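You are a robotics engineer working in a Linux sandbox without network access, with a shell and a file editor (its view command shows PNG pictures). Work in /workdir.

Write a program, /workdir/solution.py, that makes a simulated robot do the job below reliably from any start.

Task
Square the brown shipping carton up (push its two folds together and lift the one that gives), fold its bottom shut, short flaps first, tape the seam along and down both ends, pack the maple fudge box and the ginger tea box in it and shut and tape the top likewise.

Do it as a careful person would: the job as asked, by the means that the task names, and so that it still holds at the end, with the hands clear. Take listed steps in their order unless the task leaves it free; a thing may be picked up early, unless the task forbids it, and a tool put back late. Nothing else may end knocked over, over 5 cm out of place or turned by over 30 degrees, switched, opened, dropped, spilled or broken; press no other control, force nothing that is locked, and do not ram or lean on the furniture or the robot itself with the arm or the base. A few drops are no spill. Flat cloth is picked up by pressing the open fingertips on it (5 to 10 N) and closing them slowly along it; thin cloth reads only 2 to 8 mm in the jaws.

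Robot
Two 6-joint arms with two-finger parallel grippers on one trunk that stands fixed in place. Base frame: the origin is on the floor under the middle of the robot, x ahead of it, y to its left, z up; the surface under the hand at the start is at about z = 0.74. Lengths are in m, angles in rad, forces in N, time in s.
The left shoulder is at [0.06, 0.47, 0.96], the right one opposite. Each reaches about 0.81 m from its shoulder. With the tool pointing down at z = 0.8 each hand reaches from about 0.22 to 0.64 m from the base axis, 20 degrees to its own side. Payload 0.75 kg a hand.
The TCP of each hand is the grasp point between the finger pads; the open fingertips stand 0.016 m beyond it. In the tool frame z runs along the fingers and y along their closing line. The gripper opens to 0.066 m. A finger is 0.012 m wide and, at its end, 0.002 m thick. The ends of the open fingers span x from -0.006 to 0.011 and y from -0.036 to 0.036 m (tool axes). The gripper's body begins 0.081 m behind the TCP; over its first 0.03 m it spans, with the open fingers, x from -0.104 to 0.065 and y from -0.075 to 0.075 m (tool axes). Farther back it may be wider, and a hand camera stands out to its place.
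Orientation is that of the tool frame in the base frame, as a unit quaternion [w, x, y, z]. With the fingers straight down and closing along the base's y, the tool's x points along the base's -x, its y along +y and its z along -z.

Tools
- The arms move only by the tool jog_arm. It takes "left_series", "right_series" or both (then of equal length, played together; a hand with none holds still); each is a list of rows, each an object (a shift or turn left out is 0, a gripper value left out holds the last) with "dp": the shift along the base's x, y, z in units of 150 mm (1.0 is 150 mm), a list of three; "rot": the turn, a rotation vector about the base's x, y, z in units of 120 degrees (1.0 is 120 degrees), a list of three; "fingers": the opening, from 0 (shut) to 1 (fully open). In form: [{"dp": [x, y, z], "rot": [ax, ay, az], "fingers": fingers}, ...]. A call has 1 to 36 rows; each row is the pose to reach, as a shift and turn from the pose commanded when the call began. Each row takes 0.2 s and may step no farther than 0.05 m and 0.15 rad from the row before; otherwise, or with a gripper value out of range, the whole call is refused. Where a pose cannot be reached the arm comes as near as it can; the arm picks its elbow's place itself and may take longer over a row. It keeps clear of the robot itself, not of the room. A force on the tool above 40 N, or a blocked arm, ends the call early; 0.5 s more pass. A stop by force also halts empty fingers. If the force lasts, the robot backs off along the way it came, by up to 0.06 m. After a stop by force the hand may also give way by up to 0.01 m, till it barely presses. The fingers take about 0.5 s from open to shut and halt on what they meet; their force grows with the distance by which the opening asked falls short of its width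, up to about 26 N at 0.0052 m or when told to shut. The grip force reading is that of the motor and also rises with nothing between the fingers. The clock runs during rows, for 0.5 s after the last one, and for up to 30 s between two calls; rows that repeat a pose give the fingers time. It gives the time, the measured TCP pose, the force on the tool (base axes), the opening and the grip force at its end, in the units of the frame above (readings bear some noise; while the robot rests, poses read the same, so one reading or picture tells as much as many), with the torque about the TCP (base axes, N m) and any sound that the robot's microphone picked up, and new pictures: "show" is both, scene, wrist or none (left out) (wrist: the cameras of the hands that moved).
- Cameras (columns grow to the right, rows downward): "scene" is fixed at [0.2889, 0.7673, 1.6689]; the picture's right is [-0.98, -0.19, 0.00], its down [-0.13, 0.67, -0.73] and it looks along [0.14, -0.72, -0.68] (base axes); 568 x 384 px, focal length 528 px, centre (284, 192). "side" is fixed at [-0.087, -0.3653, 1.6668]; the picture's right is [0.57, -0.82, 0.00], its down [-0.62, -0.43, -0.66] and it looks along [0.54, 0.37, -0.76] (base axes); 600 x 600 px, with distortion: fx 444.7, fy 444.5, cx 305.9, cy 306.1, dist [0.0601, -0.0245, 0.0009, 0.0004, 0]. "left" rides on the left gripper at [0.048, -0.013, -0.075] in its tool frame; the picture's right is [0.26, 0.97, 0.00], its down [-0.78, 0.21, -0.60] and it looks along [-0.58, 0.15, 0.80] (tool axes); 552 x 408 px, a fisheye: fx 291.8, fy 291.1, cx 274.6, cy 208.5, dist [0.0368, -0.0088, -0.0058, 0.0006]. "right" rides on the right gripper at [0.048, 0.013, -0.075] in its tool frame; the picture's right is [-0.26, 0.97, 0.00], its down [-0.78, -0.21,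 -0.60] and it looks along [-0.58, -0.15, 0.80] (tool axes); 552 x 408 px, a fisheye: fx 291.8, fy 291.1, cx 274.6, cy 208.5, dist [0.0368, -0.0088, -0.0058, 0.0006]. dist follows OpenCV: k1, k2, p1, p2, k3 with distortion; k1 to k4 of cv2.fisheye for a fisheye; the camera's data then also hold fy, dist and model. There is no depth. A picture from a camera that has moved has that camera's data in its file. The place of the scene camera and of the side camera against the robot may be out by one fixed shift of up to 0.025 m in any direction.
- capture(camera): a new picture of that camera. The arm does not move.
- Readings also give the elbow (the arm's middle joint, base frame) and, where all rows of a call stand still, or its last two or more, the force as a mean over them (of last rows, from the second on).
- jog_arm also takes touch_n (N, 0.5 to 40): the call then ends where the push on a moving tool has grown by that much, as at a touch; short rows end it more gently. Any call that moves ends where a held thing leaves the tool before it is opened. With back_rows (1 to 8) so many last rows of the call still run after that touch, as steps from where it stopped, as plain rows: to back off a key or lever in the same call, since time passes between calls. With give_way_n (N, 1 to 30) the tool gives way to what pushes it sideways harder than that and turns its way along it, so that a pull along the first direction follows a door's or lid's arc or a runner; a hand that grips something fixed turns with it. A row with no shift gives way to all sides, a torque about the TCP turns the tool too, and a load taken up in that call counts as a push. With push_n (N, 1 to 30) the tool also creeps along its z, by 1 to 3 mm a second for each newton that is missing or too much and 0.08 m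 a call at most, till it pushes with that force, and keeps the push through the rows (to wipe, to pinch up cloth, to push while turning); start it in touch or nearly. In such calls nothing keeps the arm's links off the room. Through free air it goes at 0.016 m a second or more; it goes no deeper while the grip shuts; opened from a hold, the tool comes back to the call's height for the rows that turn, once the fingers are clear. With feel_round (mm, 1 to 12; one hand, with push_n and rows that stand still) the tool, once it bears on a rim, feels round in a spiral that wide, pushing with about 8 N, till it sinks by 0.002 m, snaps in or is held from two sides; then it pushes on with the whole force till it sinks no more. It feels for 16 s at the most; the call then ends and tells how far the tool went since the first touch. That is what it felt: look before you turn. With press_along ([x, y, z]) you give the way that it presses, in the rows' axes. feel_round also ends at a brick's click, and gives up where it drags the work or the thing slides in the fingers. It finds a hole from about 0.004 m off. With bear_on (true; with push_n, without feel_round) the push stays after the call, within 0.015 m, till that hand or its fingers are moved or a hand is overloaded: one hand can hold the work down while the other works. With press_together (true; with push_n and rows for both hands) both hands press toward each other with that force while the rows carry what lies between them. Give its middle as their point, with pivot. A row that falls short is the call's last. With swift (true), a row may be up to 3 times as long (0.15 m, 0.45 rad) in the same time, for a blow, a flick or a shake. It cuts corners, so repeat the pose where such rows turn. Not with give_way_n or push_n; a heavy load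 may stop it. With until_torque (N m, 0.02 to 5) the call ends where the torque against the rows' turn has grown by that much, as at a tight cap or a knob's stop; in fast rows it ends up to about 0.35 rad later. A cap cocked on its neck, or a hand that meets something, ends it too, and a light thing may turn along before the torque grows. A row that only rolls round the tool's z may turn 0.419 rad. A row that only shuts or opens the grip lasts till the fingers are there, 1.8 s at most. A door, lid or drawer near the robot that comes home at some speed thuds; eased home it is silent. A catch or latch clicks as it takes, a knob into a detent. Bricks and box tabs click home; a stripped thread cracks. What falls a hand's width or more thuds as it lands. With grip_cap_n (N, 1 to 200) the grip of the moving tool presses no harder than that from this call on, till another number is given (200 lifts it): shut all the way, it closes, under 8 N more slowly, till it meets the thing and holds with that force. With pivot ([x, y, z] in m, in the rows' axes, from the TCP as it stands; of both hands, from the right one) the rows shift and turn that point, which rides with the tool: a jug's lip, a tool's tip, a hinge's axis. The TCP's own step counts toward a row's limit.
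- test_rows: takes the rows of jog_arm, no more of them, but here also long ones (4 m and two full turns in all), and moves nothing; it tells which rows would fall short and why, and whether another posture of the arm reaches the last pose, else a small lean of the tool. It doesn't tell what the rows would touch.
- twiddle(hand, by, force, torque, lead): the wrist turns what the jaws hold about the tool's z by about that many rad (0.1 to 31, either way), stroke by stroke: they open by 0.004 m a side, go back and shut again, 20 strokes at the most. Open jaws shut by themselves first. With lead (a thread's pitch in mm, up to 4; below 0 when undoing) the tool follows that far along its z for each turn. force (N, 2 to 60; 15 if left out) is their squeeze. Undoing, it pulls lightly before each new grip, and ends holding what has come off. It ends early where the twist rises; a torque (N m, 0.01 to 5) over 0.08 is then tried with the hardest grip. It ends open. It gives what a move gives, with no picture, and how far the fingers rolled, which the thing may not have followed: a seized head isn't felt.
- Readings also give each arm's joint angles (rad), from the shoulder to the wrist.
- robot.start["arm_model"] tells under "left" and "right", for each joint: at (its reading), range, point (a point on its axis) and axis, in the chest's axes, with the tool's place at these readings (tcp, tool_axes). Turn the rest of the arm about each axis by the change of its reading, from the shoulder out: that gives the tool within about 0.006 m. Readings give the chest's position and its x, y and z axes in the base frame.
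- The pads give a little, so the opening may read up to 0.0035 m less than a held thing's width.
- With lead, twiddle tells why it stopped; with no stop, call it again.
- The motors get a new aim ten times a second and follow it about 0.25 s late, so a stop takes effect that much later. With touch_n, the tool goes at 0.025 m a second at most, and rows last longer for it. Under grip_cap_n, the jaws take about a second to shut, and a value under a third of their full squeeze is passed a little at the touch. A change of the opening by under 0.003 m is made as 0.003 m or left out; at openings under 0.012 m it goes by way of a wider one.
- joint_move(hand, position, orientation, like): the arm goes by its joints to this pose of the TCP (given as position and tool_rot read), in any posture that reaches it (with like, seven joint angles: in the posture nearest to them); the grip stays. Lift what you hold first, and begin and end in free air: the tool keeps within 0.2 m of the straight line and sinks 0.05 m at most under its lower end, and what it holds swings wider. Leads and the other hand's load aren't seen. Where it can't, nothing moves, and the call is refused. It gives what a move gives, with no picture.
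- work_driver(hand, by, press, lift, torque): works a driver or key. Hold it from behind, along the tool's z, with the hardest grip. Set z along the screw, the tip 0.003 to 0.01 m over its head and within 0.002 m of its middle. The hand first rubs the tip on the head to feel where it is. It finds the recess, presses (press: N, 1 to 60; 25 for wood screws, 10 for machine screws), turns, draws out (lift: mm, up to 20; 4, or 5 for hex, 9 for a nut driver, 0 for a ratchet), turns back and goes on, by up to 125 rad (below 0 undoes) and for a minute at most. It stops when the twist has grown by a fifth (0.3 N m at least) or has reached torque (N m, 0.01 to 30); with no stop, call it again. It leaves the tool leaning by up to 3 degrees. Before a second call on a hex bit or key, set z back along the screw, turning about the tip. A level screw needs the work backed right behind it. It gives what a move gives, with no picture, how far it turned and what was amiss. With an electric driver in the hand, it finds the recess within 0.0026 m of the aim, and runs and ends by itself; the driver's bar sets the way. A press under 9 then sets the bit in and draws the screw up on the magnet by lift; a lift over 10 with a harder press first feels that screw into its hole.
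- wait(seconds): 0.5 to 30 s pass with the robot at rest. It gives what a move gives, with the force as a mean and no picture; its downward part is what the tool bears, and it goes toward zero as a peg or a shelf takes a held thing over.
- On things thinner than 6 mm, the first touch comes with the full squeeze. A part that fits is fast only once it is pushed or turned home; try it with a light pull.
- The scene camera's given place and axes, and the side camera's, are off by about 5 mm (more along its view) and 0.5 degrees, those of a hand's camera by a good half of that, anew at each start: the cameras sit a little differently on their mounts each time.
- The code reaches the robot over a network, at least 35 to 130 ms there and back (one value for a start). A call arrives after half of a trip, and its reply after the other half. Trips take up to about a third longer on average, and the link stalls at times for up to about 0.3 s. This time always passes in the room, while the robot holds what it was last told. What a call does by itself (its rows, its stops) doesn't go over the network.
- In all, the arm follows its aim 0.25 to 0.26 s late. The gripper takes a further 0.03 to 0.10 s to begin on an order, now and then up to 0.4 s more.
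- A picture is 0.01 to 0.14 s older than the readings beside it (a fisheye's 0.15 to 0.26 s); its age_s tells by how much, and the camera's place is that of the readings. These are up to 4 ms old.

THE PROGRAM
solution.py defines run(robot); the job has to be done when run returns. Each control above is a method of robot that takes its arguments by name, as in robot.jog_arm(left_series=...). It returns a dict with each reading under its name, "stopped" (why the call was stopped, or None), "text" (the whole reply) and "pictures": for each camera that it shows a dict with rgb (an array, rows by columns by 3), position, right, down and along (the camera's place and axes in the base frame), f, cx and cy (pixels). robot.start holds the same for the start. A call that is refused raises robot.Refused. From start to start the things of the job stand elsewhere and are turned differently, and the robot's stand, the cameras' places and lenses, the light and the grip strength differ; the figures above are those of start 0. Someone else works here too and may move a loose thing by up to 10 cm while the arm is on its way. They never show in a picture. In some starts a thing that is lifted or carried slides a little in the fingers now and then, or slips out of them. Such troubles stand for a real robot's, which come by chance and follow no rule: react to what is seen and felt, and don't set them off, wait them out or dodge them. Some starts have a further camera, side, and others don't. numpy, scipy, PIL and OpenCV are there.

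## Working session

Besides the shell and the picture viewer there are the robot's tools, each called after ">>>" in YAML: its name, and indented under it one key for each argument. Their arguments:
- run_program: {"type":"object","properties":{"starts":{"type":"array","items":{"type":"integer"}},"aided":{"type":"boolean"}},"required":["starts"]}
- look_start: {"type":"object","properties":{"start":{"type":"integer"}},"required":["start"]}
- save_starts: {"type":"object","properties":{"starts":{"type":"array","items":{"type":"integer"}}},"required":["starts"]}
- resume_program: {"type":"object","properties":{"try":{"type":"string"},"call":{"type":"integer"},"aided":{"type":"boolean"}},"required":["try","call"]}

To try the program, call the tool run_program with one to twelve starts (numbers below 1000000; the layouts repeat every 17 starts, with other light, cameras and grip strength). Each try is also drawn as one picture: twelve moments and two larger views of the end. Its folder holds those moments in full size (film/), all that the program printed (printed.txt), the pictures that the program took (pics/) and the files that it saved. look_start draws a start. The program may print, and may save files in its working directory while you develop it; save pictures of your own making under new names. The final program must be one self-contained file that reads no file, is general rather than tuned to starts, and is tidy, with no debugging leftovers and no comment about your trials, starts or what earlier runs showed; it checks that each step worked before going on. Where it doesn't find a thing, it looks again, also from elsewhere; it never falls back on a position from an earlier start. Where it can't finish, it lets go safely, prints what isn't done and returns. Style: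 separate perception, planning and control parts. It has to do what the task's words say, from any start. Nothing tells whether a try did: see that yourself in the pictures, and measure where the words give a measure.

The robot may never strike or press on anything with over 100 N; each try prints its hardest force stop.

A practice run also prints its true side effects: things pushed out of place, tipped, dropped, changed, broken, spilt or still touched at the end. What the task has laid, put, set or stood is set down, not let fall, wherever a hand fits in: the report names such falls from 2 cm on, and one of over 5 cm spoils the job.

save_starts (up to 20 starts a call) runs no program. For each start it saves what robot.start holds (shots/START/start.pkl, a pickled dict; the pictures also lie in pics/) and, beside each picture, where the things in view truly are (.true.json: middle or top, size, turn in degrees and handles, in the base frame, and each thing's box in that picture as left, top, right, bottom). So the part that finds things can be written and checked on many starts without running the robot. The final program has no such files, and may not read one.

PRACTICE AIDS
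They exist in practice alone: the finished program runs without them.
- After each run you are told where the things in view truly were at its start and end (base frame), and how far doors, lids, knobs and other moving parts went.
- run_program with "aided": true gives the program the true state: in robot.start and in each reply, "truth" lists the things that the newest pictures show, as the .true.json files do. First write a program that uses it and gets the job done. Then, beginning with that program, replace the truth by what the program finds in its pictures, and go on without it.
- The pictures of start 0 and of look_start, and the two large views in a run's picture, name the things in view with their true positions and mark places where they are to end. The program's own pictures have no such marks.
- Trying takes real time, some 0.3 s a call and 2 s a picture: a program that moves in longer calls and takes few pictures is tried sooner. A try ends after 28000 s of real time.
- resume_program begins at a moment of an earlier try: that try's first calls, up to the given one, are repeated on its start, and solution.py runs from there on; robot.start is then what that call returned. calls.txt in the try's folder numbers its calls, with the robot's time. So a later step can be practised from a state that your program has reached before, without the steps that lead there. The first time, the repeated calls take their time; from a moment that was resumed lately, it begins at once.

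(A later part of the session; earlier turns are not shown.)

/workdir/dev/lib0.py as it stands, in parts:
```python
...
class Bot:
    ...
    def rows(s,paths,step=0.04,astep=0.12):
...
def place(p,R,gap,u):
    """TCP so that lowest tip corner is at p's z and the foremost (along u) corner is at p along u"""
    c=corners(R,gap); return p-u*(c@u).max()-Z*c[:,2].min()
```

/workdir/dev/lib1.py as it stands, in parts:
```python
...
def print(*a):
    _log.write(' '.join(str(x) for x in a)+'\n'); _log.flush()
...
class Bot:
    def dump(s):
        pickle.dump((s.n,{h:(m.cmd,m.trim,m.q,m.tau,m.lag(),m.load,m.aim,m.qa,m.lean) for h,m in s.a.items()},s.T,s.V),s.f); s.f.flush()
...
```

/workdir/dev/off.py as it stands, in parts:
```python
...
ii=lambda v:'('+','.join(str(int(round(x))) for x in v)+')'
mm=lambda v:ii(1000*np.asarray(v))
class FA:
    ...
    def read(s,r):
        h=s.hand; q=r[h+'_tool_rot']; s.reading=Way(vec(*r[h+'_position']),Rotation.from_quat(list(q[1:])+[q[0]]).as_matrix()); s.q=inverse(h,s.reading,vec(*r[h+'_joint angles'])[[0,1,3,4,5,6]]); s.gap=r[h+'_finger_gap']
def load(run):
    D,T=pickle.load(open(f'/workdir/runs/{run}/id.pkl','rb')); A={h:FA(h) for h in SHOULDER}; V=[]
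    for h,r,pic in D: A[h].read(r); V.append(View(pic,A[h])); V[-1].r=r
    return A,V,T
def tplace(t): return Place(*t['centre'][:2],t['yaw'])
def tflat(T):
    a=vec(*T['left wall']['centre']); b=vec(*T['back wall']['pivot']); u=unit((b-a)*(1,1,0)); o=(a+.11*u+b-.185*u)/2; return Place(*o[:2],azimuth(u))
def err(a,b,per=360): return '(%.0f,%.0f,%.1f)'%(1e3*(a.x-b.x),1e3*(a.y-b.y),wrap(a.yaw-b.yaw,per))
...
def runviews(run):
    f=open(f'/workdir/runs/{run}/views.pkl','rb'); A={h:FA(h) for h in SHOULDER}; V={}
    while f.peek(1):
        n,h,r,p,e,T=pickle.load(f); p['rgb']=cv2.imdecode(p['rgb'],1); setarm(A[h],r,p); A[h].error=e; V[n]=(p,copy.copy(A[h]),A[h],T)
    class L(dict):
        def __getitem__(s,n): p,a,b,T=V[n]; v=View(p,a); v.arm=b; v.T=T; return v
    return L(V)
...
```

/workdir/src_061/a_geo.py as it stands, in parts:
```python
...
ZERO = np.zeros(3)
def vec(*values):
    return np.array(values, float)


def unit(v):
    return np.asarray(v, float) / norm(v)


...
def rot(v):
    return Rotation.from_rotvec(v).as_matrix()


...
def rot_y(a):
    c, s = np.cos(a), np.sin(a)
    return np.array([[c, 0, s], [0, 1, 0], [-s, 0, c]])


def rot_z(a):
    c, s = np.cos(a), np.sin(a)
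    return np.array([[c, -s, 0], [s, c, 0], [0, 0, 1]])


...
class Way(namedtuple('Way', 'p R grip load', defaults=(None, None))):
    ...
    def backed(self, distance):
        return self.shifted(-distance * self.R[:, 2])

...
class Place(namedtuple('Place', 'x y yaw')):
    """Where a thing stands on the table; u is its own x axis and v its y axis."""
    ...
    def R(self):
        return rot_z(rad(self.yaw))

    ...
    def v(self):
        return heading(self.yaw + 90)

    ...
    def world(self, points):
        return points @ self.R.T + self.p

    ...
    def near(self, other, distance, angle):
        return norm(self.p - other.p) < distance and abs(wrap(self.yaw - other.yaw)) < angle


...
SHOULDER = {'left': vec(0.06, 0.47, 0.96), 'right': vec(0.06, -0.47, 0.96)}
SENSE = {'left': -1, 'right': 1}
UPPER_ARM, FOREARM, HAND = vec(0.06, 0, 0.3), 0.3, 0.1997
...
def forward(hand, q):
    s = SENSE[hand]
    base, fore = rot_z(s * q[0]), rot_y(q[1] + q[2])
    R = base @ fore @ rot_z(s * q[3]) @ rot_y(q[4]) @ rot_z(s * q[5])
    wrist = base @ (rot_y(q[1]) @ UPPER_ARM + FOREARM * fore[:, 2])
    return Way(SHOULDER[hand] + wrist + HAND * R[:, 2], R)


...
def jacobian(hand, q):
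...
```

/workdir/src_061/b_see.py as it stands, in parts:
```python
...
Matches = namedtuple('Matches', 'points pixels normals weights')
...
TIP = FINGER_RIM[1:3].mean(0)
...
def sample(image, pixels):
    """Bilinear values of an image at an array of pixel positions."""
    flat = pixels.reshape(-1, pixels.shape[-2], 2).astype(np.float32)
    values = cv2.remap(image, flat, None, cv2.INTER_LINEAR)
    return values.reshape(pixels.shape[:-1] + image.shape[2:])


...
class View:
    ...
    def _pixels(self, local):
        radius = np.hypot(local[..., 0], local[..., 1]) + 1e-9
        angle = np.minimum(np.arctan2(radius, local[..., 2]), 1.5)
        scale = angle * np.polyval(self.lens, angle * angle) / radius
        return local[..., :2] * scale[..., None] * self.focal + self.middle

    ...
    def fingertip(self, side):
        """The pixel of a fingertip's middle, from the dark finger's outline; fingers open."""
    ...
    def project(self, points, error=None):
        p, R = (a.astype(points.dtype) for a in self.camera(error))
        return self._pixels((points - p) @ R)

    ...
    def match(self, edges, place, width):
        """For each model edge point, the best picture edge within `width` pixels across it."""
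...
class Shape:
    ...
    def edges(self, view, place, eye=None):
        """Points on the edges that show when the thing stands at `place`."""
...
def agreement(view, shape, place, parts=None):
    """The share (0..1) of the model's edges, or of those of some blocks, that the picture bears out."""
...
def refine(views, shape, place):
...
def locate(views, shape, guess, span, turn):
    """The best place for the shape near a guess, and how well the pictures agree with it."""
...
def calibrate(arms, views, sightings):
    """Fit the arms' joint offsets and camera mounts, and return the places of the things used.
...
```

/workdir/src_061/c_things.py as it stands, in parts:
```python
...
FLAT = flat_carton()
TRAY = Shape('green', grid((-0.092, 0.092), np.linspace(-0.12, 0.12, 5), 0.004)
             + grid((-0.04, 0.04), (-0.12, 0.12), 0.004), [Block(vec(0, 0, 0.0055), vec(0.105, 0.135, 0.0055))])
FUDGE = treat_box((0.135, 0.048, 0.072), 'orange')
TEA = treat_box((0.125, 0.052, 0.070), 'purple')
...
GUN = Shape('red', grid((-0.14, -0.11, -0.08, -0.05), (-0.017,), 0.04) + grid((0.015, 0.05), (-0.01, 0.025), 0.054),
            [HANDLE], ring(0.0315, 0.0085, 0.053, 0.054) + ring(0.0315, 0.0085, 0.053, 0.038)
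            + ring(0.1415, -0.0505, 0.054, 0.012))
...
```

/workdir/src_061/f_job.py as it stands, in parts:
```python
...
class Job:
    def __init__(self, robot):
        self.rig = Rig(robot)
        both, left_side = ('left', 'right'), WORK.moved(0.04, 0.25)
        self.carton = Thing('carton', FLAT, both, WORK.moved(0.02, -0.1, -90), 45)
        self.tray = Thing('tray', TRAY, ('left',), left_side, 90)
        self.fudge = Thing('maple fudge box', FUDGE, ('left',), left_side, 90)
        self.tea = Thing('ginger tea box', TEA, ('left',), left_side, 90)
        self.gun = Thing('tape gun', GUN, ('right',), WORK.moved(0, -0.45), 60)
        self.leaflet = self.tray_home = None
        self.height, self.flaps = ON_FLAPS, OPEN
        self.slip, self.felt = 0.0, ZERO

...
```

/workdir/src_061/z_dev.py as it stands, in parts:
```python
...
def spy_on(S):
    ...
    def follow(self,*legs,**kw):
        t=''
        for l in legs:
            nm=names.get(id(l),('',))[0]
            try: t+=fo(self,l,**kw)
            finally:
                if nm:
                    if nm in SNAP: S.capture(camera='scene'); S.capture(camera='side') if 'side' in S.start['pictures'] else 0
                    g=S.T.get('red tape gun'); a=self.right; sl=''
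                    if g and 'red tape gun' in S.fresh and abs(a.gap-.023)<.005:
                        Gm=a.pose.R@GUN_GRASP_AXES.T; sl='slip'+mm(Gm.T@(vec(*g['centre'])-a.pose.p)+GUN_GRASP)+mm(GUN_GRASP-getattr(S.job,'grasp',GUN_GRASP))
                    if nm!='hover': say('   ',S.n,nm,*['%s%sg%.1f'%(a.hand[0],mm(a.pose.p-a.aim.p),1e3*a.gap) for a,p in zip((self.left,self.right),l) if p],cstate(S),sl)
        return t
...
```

View /workdir/v/a.png

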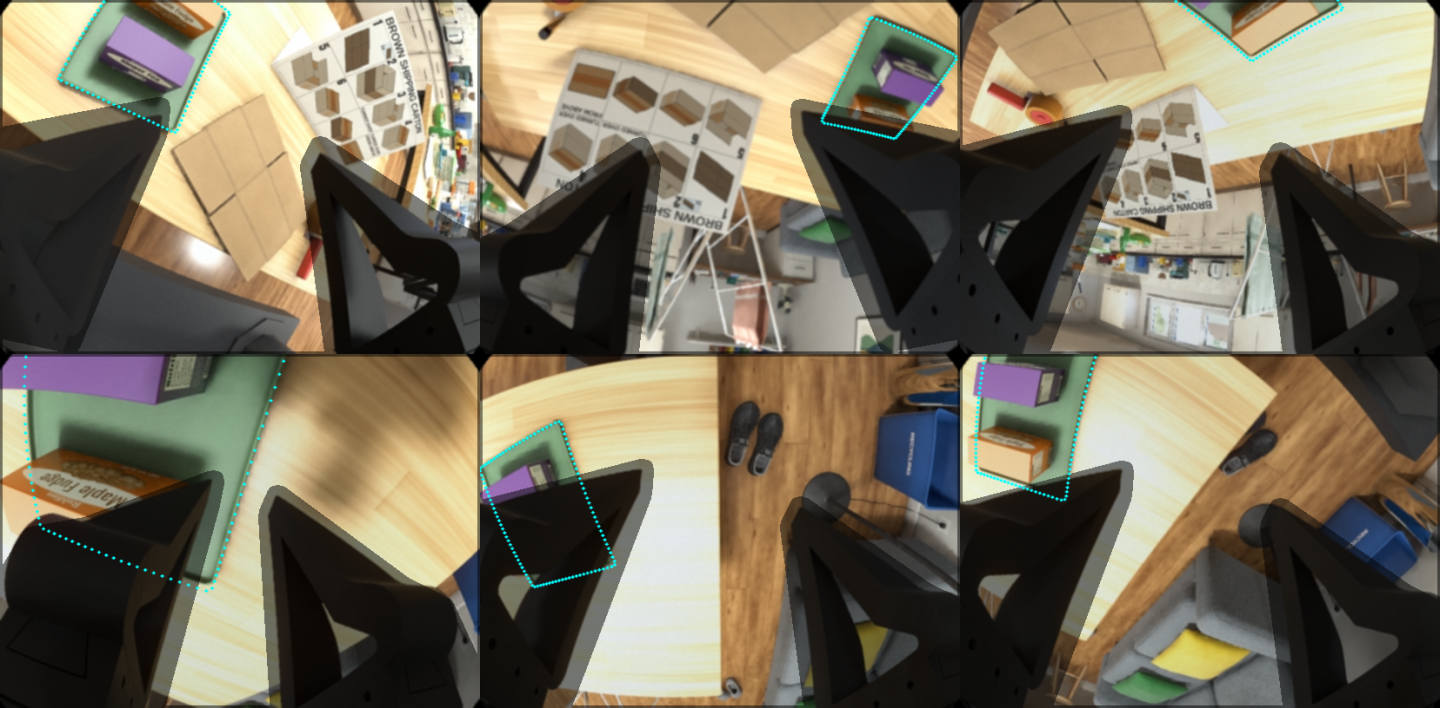

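View /workdir/v/b.png

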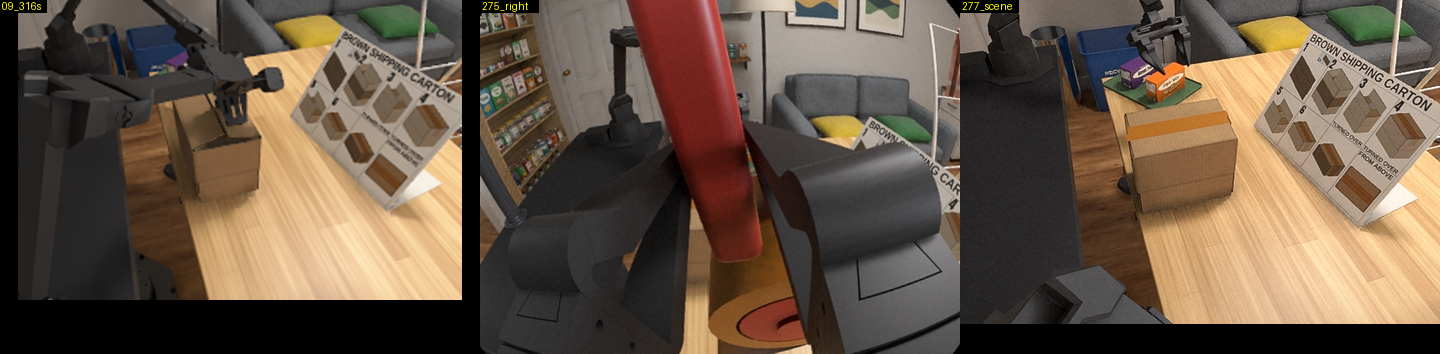

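```bash
cd /workdir/dev; cat > c2.py <<'E'
exec(open('off.py').read())
def cal(run,verbose=0):
    V=runviews(run); ns=list(V.keys())[4:16]; views=[V[n] for n in ns]; A={v.arm.hand:v.arm for v in views}; T=views[-1].T
    for a in A.values(): a.error=np.zeros(12)
    tr={FLAT:tflat(T),TRAY:tplace(T['treat tray'])}; S={}
    for sh,t in tr.items():
        f=[(v,locate([v],sh,t,.06,10)) for v in views]; S[sh]=[(v,s.place) for v,s in f if s.score>.3]
        if verbose: print(' '.join('%s%.2f'%(err(s.place,t),s.score) for v,s in f))
    P=calibrate([A['left'],A['right']],views,S)
    print(run,[err(P[s],tr[s]) for s in tr],*[ii(10*deg(a.error[:6]))+mm(a.error[6:9])+ii(10*deg(a.error[9:])) for a in(A['left'],A['right'])])
    if verbose:
        for sh in tr: print(' '.join('%s%.2f'%(err(refine([v],sh,P[sh]),P[sh]),agreement(v,sh,P[sh])) for v in views))
    return views,P
if __name__=='__main__':
    for r in sys.argv[1:]: cal(r,1)
    print({h:ii(10*deg(e[:6]))+mm(e[6:9])+ii(10*deg(e[9:])) for h,e in pickle.load(open('cal10.pkl','rb')).items()})
E
python3 c2.py 062_start10 062_start0 062_start13; grep -E "see|approach" ../runs/062_start13/log.txt | cut -c1-120; grep -E " (grasp|lift|hang|bring|behind|far_[a-z]*|[a-z]*_half|near_edge) .*slip" ../runs/062_start13/log.txt | sed 's/C(.*slip/slip/'
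```

```text
(17,-11,-2.2)0.48 (3,-14,-2.8)0.47 (14,-5,-3.1)0.59 (17,-8,-1.0)0.35 (24,4,-0.7)0.45 (14,-21,-2.4)0.60 (-4,-12,1.2)0.45 (-9,4,0.8)0.72 (-3,-12,0.8)0.65 (6,-12,2.6)0.52 (11,-27,2.5)0.37 (-1,-36,0.4)0.41
(-8,59,2.7)0.00 (22,-31,-3.4)0.03 (28,-11,-2.7)0.41 (-8,59,2.7)0.00 (24,6,-0.8)0.33 (30,-55,-1.9)0.07 (-4,-10,-1.6)0.56 (-6,5,2.7)0.51 (-9,-7,0.0)0.84 (-8,-7,0.8)0.66 (-4,-14,0.5)0.88 (-5,-16,-0.4)0.77
062_start10 ['(-3,2,0.2)', '(-8,2,0.0)'] (6,2,3,-16,3,8)(4,-1,0)(-4,-5,0) (-8,1,-1,25,15,-34)(1,-2,1)(0,-1,0)
(-0,-0,-0.2)0.52 (0,0,-0.1)0.55 (0,0,-0.1)0.60 (-0,-0,0.0)0.65 (0,0,0.1)0.53 (0,0,-0.2)0.66 (0,1,-0.0)0.51 (-0,-0,0.0)0.74 (1,-0,0.2)0.72 (-2,0,-0.1)0.52 (0,0,0.2)0.75 (-0,-1,0.2)0.73
(4,-3,-0.2)0.00 (3,1,-0.1)0.18 (-0,0,0.1)0.50 (0,0,0.0)0.00 (-1,1,0.5)0.40 (3,-4,0.1)0.18 (2,-1,-1.3)0.48 (2,-1,1.2)0.61 (0,-0,-0.1)0.84 (0,-1,0.3)0.56 (-0,0,0.0)0.77 (1,-1,0.1)0.80
(4,-20,-1.4)0.59 (-13,-13,-0.4)0.48 (-1,-8,-1.9)0.67 (6,-34,-0.5)0.55 (22,-6,-0.3)0.45 (0,-25,-1.4)0.64 (-6,-7,-0.3)0.42 (-10,6,-0.1)0.49 (-3,-2,0.0)0.50 (-2,-7,0.3)0.45 (4,-12,0.6)0.29 (-0,-13,0.1)0.34
(-8,59,2.7)0.00 (-8,59,2.7)0.00 (11,-15,-2.3)0.62 (10,-44,0.6)0.06 (27,-4,-0.4)0.38 (13,-50,-0.4)0.34 (-3,-3,-0.9)0.62 (-8,5,-0.3)0.76 (-4,1,-0.5)0.38 (-3,0,-0.4)0.64 (3,-4,-0.3)0.51 (-2,-2,-0.6)0.61
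062_start0 ['(2,1,0.1)', '(2,3,-0.4)'] (1,-2,0,-8,1,2)(0,1,4)(-2,-1,-1) (-9,2,-2,24,-2,-30)(-1,0,-3)(-2,-1,0)
(0,0,0.1)0.69 (0,0,-0.0)0.66 (-0,1,-0.1)0.69 (-1,-1,-0.0)0.67 (0,0,0.0)0.67 (-0,0,0.1)0.74 (-1,-1,-0.4)0.43 (-0,-0,-0.1)0.47 (1,1,0.1)0.49 (-0,-1,-0.3)0.44 (-1,-1,-0.4)0.35 (0,-1,-0.2)0.37
(-9,-5,-6.8)0.01 (0,0,0.0)0.00 (-3,-2,0.5)0.69 (1,1,0.6)0.16 (-0,-0,0.4)0.44 (3,-5,0.3)0.42 (0,-0,-0.3)0.72 (0,0,0.2)0.84 (-0,0,-0.0)0.77 (1,0,-0.1)0.69 (-1,-1,-0.3)0.75 (-1,1,0.2)0.66
(4,-9,1.8)0.67 (2,-12,2.2)0.58 (14,-16,1.7)0.69 (-0,-5,3.9)0.68 (13,-8,2.7)0.54 (-4,-16,2.3)0.64 (-8,3,0.3)0.54 (-0,12,1.3)0.63 (-2,7,0.9)0.64 (-11,7,-0.2)0.63 (-5,-8,0.1)0.57 (-12,-4,-0.0)0.64
(-8,59,2.7)0.00 (-15,-21,1.8)0.34 (1,-20,2.6)0.59 (-8,59,2.7)0.00 (7,-25,3.2)0.56 (-9,-47,3.4)0.30 (-12,2,-0.4)0.67 (-7,13,1.0)0.78 (-9,8,0.2)0.83 (-12,5,1.1)0.46 (-7,-4,0.0)0.85 (-13,1,0.1)0.84
062_start13 ['(2,-0,-0.1)', '(3,1,-0.2)'] (2,1,-2,-7,-8,-3)(-1,0,3)(-5,-3,0) (-11,1,0,25,-3,10)(1,0,-1)(2,-2,0)
(-0,0,0.0)0.70 (0,0,-0.0)0.67 (0,0,-0.0)0.72 (-0,-0,0.0)0.77 (-0,0,-0.1)0.71 (-0,0,0.1)0.81 (0,-1,-0.1)0.61 (1,-1,-0.1)0.61 (1,1,0.1)0.64 (-1,-1,-0.1)0.70 (0,-0,-0.0)0.69 (1,-1,-0.1)0.68
(0,0,0.0)0.00 (-2,-2,-0.1)0.41 (-0,-1,0.3)0.66 (0,0,0.0)0.00 (3,-3,-0.1)0.55 (4,-3,0.1)0.43 (0,0,-0.3)0.65 (1,-0,-0.0)0.80 (-0,0,-0.0)0.87 (0,1,-0.2)0.68 (-1,-1,-0.2)0.80 (-0,1,0.4)0.86
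{'left': '(5,-2,2,-15,3,19)(-3,-2,10)(-10,0,23)', 'right': '(-15,1,0,26,15,-31)(1,-2,1)(0,-2,0)'}
  see w90 53 red 0.16 (496,-560) -15.6 s0.71 [('(491,-559)', -16.0)]
  see w90 58 white 0.22 (727,-112) -81.1 s0.58 []
   approach 62 (2,0,0) -0.7 (16) 
  see w90 67 green 0.03 (501,195) 32.5 s0.79 [('(501,196)', -147.0)]
  see w90 78 green 0.03 (458,392) 33.2 s0.69 [('(458,393)', -146.0)]
  see w90 83 brown 0.03 (465,-184) -59.2 s0.75 
   approach 90 (0,1,0) 0.0 (6,26) 
  see w90 100 brown 0.03 (453,-166) -80.6 s0.74 
   approach 107 (0,1,0) 0.2 (14,26) 
  see w90 117 brown 0.03 (437,-158) -86.8 s0.74 
   approach 123 (0,-2,0) 0.1 (54,50) 
  see w93 142 brown 0.03 (434,-83) -90.9 s0.66 
   approach 147 (0,-1,0) -0.0 (46) 
  see w89 156 brown 0.03 (412,-53) -90.3 s0.64 
   approach 162 (0,-1,0) -0.0 (38,46) (3,0,0,0)
  see w90 187 brown 0.03 (427,-66) -2.2 s0.60 
  see w90 190 red 0.03 (497,-560) -16.0 s0.75 [('(491,-559)', -16.0)]
   approach 195 (0,0,0) -0.3 (73) 
    196 grasp r(2,1,-1)g21.6  slip(-6,0,1)(0,0,0)
    197 lift r(1,2,0)g21.6  slip(-7,0,1)(0,0,0)
    198 hang r(0,3,-2)g21.6  slip(-8,-1,2)(0,0,0)
    201 bring r(1,3,3)g21.6  slip(-8,-1,2)(-5,0,0)
    209 behind r(0,1,-1)g21.6  slip(-1,-3,1)(-5,0,0)
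    212 far_press l(3,0,2)g31.3 r(2,0,-1)g25.8  slip(-5,14,1)(-5,0,0)
    213 far_wall r(2,1,-4)g26.0  slip(-6,14,1)(-5,0,0)
    214 far_ease l(3,0,2)g31.3 r(-3,7,0)g21.8  slip(4,0,1)(-5,0,0)
    217 far_edge r(3,0,-3)g21.6  slip(5,-2,1)(9,0,0)
    218 first_half r(5,-2,1)g21.6  slip(5,-2,1)(6,1,0)
    220 second_half r(3,0,-2)g21.6 slip(5,-1,3)(6,1,0)
    226 near_edge r(4,1,3)g21.6  slip(5,-1,3)(6,1,0)
```

```bash
cd /workdir/dev; cat > c3.py <<'E'
# per-view edge matches against TRUE places -> pickle, for error-model study
exec(open('off.py').read())
D={}
for run in sys.argv[1:]:
    if run.startswith('054'):
        A,V,T=load(run)
        for h,e in pickle.load(open(f'cal{run[9:]}.pkl','rb')).items(): A[h].error=e
        for v in V: v.T=T
    else:
        W=runviews(run); V=[W[n] for n in W.keys() if n<=58]
        for v in V: v.T=V[-1].T
    out=[]
    for v in V:
        T=v.T; it=[]
        for sh,k in((FLAT,0),(TRAY,'treat tray'),(GUN,'red tape gun'),(FUDGE,'maple fudge box'),(TEA,'ginger tea box')):
            if k and k not in T: continue
            t=tplace(T[k]) if k else tflat(T)
            if sample(v.free,v.project(t.world(sh.edges(v,t).points))).mean()<.55: continue
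            s=locate([v],sh,t,.012,2)
            if s.score>.45 and s.place.near(t,.015,3): m=v.match(sh.edges(v,s.place),s.place,2); it.append((k or 'flat',tuple(t),tuple(m),tuple(s.place)))
        out.append(dict(hand=v.arm.hand,q=v.q,mount=v.mount,focal=v.focal,middle=v.middle,lens=v.lens,gap=v.gap,tips=[v.fingertip(s) for s in(-1,1)],it=it,e=v.arm.error))
    pickle.dump(out,open(f'm_{run}.pkl','wb')); print(run,sum(len(o['it']) for o in out))
E
time (python3 c3.py 056_start4 062_start0 062_start10 062_start13 054_start3 & python3 c3.py 054_start0 054_start5 054_start6 054_start8 054_start10; wait)
```

```text
054_start0 21
054_start5 29
054_start6 33
054_start8 23
054_start10 26
056_start4 38
062_start0 37
062_start10 41
062_start13 42
054_start3 26
real	0m35.774s
user	1m0.030s
sys	0m0.995s
```

```bash
cd /workdir/dev; cat > c4.py <<'E'
exec(open('off.py').read())
from scipy.optimize import minimize
import collections
runs=sorted(f[2:-4] for f in glob.glob('m_*.pkl')); rows=[]  # (y, {param: coeff})
def proj(o,local):
    v=object.__new__(View); v.__dict__.update(o); return v._pixels(local)
for run in runs:
    st=run[4:]; prev={}
    for k,o in enumerate(pickle.load(open(f'm_{run}.pkl','rb'))):
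        h,q,e=o['hand'],o['q'],o['e']; s=SENSE[h]; W=forward(h,q+e[:6]); cp=W.p+W.R@(o['mount'][0]+e[6:9]); cR=W.R@rot(e[9:])@o['mount'][1]
        J=jacobian(h,q+e[:6]); Jc=np.r_[J[:3]+np.cross(J[3:].T,cp-W.p).T,J[3:]]; dr=np.sign(q-prev.get(h,q)); prev[h]=q
        base=rot_z(s*q[0]); el=base@rot_y(q[1])@UPPER_ARM; wr=W.backed(HAND).p-SHOULDER[h]; cm=W.backed(.11).p-SHOULDER[h]-.01*W.R[:,0]
        ax=J[3:].T; mom=lambda r,m:np.cross(r,-9.8*m*Z)
        tq=vec(0,ax[1]@(mom(el*.7,.8)+mom((el+wr)/2,.75)+mom(cm,.8)),ax[2]@(mom((wr-el)/2,.75)+mom(cm-el,.8)),*(ax[3:]@mom(cm-wr,.8)))
        tw={}; lin=np.zeros(6)
        for i in range(6):
            tw[('q%d'%(i+1),st,h)]=Jc[:,i]; tw[('qfix%d'%(i+1),h)]=Jc[:,i]; tw[('sag%d'%(i+1),)]=Jc[:,i]*tq[i]; tw[('lash%d'%(i+1),)]=Jc[:,i]*dr[i]; tw[('nq%d'%(i+1),run,k)]=Jc[:,i]; lin+=Jc[:,i]*e[i]
            tw[('gain%d'%(i+1),st,h)]=Jc[:,i]*(q[i]-(1.5 if i in(2,4) else 0)); tw[('play%d'%(i+1),)]=Jc[:,i]*np.tanh(tq[i]/.1)
        for i in range(3):
            a=np.eye(3)[i]; tw[('mp',st,h,i)]=np.r_[W.R[:,i],ZERO]; tw[('mr',st,h,i)]=np.r_[ZERO,W.R[:,i]]; lin+=tw[('mp',st,h,i)]*e[6+i]+tw[('mr',st,h,i)]*e[9+i]
            tw[('bp',st,h,i)]=np.r_[a,ZERO]; tw[('br',st,h,i)]=np.r_[np.cross(a,cp-SHOULDER[h]),a]
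            tw[('len',st,h,i)]=np.r_[unit([el,wr-el,W.R[:,2]][i]),ZERO]
        for name,t,m,_ in o['it']:
            t=Place(*t); m=Matches(*m); P=t.world(m.points); w=np.sqrt(m.weights*min(1,20/m.weights.sum()))/.35
            f=lambda P,d=np.zeros(6):((proj(o,(P-cp-d[:3])@rot(d[3:])@cR)-m.pixels)*m.normals).sum(1)
            r0=f(P); G=np.array([(f(P,d)-r0)/1e-4 for d in np.eye(6)*1e-4]).T; px=proj(o,(P-cp)@cR)
            for _ in range(4): x=np.linalg.lstsq(G*w[:,None],-r0*w,rcond=None)[0]; res=r0+G@x; w=np.sqrt(m.weights*min(1,20/m.weights.sum())/(1+(res/.5)**2))/.35
            U=np.linalg.qr(G*w[:,None])[0].T*w; c={p:U@G@d for p,d in tw.items()}
            c[('foc',st,h)]=U@((px-o['middle'])*m.normals).sum(1)
            for i in range(2): c[('pp',st,h,i)]=U@m.normals[:,i]*300
            g=lambda D:U@(f(P+1e-4*D)-r0)/1e-4
            for i in range(3): c[('tfix',name,i)]=g(t.R[:,i]); c[('tn',run,k,name,i)]=g(t.R[:,i])
            for i in range(2): c[('tsize',name,i)]=g(np.outer(m.points[:,i],t.R[:,i])); c[('tsize_st',st,name,i)]=c[('tsize',name,i)]
            c[('tyaw',st,name)]=g(np.cross(Z,P-t.p)); rows.append((-U@r0+U@G@lin,c))
        if k in(4,5,10,11):
          for side,pix in zip((-1,1),o['tips']):
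            T=(TIP+Y*o['gap']/2)*(1,side,1); f=lambda d,D=ZERO:proj(o,(T+D-o['mount'][0]-d[:3])@rot(d[3:])@o['mount'][1]); r0=f(np.zeros(6)); c={}
            for i in range(6): c[('mp' if i<3 else 'mr',st,h,i%3)]=(f(np.eye(6)[i]*1e-4)-r0)/1e-4
            for i in range(3): c[('tipfix',i)]=(f(np.zeros(6),np.eye(3)[i]*1e-4*(side if i==1 else 1))-r0)/1e-4
            c[('foc',st,h)]=r0-o['middle']
            for i in range(2): c[('pp',st,h,i)]=np.eye(2)[i]*300
            if norm(pix-f(e[6:]))<3 or run.startswith('054'): rows.append((pix-r0,c))
keys=sorted({p for _,c in rows for p in c},key=str); ix={p:i for i,p in enumerate(keys)}; y=np.concatenate([r[0] for r in rows]); H=np.zeros((len(y),len(keys))); n=0
for r,c in rows:
    for p,v in c.items(): H[n:n+len(r),ix[p]]=v
    n+=len(r)
groups=sorted({p[0] for p in keys}); gi=np.array([groups.index(p[0]) for p in keys]); sg=np.full(len(groups),.003); print(H.shape)
for it in range(25):
    HS=H*sg[gi]; K=HS@HS.T+np.eye(len(y)); Ki=np.linalg.inv(K); x=HS.T@(Ki@y); gam=(HS*(Ki@HS)).sum(0)
    xs=x*sg[gi]; sd=sg[gi]*np.sqrt(1-gam); sg=np.array([np.sqrt((xs[gi==g]**2).sum()/max(gam[gi==g].sum(),1e-9)) for g in range(len(groups))]).clip(1e-6)
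print(' '.join('%s %.1f'%(g,1e3*s) for g,s in zip(groups,sg) if s>1e-4))
print(' '.join('%s %.1f(%.1f)'%('/'.join(map(str,p)),1e3*xs[ix[p]],1e3*sd[ix[p]]) for p in keys if p[0].rstrip('123456') in('qfix','sag','lash','play','tfix','tsize','tipfix') and abs(xs[ix[p]])>3e-4))
for st in sorted({r[4:] for r in runs}): print(st,*[ii([10*deg(xs[ix['q%d'%i,st,h]]+xs[ix['qfix%d'%i,h]]) for i in range(1,7)])+mm([xs[ix['mp',st,h,i]] for i in range(3)]) for h in SHOULDER])
E
time python3 c4.py
```

```text
(2042, 2458)
bp 3.2 br 4.6 foc 3.5 gain1 4.1 gain2 1.7 lash1 0.4 lash2 0.2 len 1.2 mp 2.4 mr 4.5 nq1 0.4 nq2 0.6 nq4 0.8 nq6 0.4 play2 0.7 pp 4.0 q1 6.6 q2 1.8 q3 0.6 q4 21.7 q5 20.6 q6 42.7 qfix1 8.2 qfix2 3.0 qfix4 20.0 qfix5 2.0 qfix6 15.3 sag4 1.3 tfix 1.2 tipfix 5.3 tn 1.6 tsize 5.9 tsize_st 3.5 tyaw 3.8
lash1 -0.4(0.2) qfix1/left 1.0(2.9) qfix1/right -10.8(2.9) qfix2/right -3.5(1.6) qfix4/left -1.3(7.2) qfix4/right 26.3(7.2) qfix5/left 0.8(2.0) qfix6/left 15.2(10.8) qfix6/right -1.1(10.8) sag4 -0.9(1.0) tfix/flat/0 0.4(0.3) tfix/ginger tea box/0 -0.6(0.4) tfix/ginger tea box/2 0.6(0.6) tfix/maple fudge box/0 0.6(0.4) tfix/red tape gun/0 4.0(0.5) tfix/red tape gun/1 -0.8(0.5) tfix/treat tray/0 -0.4(0.4) tfix/treat tray/1 -1.0(0.4) tipfix/0 -5.6(0.3) tipfix/1 2.9(0.1) tipfix/2 6.6(0.6) tsize/flat/0 0.7(1.7) tsize/flat/1 10.9(1.6) tsize/ginger tea box/0 -3.3(1.9) tsize/ginger tea box/1 -12.1(2.2) tsize/maple fudge box/0 1.1(2.2) tsize/maple fudge box/1 2.1(2.6) tsize/red tape gun/0 3.8(1.9) tsize/treat tray/0 -1.7(1.8) tsize/treat tray/1 -1.6(1.7)
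start0 (1,0,0,-9,0,6)(0,-1,4) (-9,-2,0,23,0,-28)(-2,1,-4)
start10 (4,0,0,-17,1,7)(3,-2,-1) (-9,-2,0,25,17,-32)(0,-2,-1)
start13 (2,0,0,-7,-8,0)(-2,-1,2) (-9,-2,0,25,-3,9)(-2,2,-4)
start3 (-5,0,0,23,8,45)(0,-2,1) (-3,-2,0,-4,20,-26)(-2,-2,-3)
start4 (0,-1,0,2,4,35)(-2,0,-3) (-9,-2,0,34,12,-10)(-1,-1,-1)
start5 (-2,1,0,6,18,39)(0,0,2) (-8,-2,0,21,-14,28)(-1,2,-2)
start6 (2,1,0,-6,15,28)(5,8,3) (-3,-2,0,8,-6,23)(3,-2,0)
start8 (3,0,0,0,10,-21)(-2,-3,1) (-4,-2,0,6,-20,25)(1,-1,-1)
real	0m11.593s
user	0m21.530s
sys	0m0.907s
```

```bash
cd /workdir/dev; sed -i "s/ or run.startswith('054'): rows/ or run.startswith('054') and norm(pix-r0)<16: rows/" c4.py; cat >> c4.py <<'E'
for st in sorted({r[4:] for r in runs}): print(st,*[mm([xs[ix['bp',st,h,i]] for i in range(3)])+mm([xs[ix['br',st,h,i]] for i in range(3)])+mm([xs[ix['foc',st,h]]]) for h in SHOULDER],'sd',mm([sd[ix[g,st,'left',i]] for g in('bp','br') for i in range(3)]))
E
python3 c4.py | sed -n '2,3p;12,20p' | sed 's/tfix.*tipfix\/0/tipfix\/0/'
```

```text
bp 3.3 br 4.6 foc 3.1 gain1 4.2 gain2 1.3 gain5 0.1 lash1 0.3 lash2 0.2 len 0.5 mp 2.0 mr 4.3 nq1 0.3 nq2 0.8 nq4 0.6 nq6 0.4 play2 1.0 pp 3.9 q1 6.2 q2 0.7 q3 2.6 q4 21.6 q5 20.6 q6 43.1 qfix1 8.4 qfix2 3.3 qfix4 19.9 qfix5 2.3 qfix6 14.7 sag4 1.7 tfix 1.2 tipfix 1.9 tn 1.6 tsize 6.2 tsize_st 3.5 tyaw 3.9
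lash1 -0.3(0.1) play2 -0.3(0.9) qfix1/left 0.7(2.9) qfix1/right -11.1(2.9) qfix2/right -4.0(1.8) qfix4/left -1.3(7.2) qfix4/right 26.2(7.2) qfix5/left 1.0(2.2) qfix6/left 14.3(10.6) qfix6/right -1.2(10.6) sag4 -1.3(1.1) tipfix/0 -2.4(0.3) tipfix/1 1.2(0.1) tipfix/2 1.8(0.5) tsize/flat/0 1.0(1.6) tsize/flat/1 11.5(1.6) tsize/ginger tea box/0 -3.8(1.9) tsize/ginger tea box/1 -13.0(2.2) tsize/maple fudge box/0 1.3(2.2) tsize/maple fudge box/1 1.1(2.6) tsize/red tape gun/0 3.9(1.9) tsize/red tape gun/1 0.9(2.2) tsize/treat tray/0 -2.0(1.8) tsize/treat tray/1 -2.1(1.7)
start0 (0,-1,1)(3,-1,-1)(-3) (-1,-3,-4)(5,-4,-2)(-2) sd (1,1,1,2,3,4)
start10 (-2,0,0)(5,0,-3)(5) (3,-4,-2)(7,1,-2)(3) sd (1,1,1,2,2,4)
start13 (-3,1,-1)(2,-2,-1)(1) (-2,-3,-3)(6,-2,-3)(0) sd (1,1,1,2,2,4)
start3 (3,4,2)(-2,1,5)(2) (5,-2,0)(0,1,3)(1) sd (1,1,2,3,2,4)
start4 (0,0,-1)(-4,0,1)(-1) (2,-5,-2)(10,1,-3)(-1) sd (1,1,1,2,3,4)
start5 (3,-1,3)(2,8,2)(1) (-5,-4,0)(4,2,-1)(-3) sd (2,2,2,3,3,4)
start6 (7,2,2)(2,3,-1)(2) (-2,-4,-1)(6,3,2)(4) sd (1,1,2,2,2,4)
start8 (6,4,1)(-3,0,-2)(2) (-6,-2,0)(5,2,2)(-3) sd (2,2,2,3,3,4)
```

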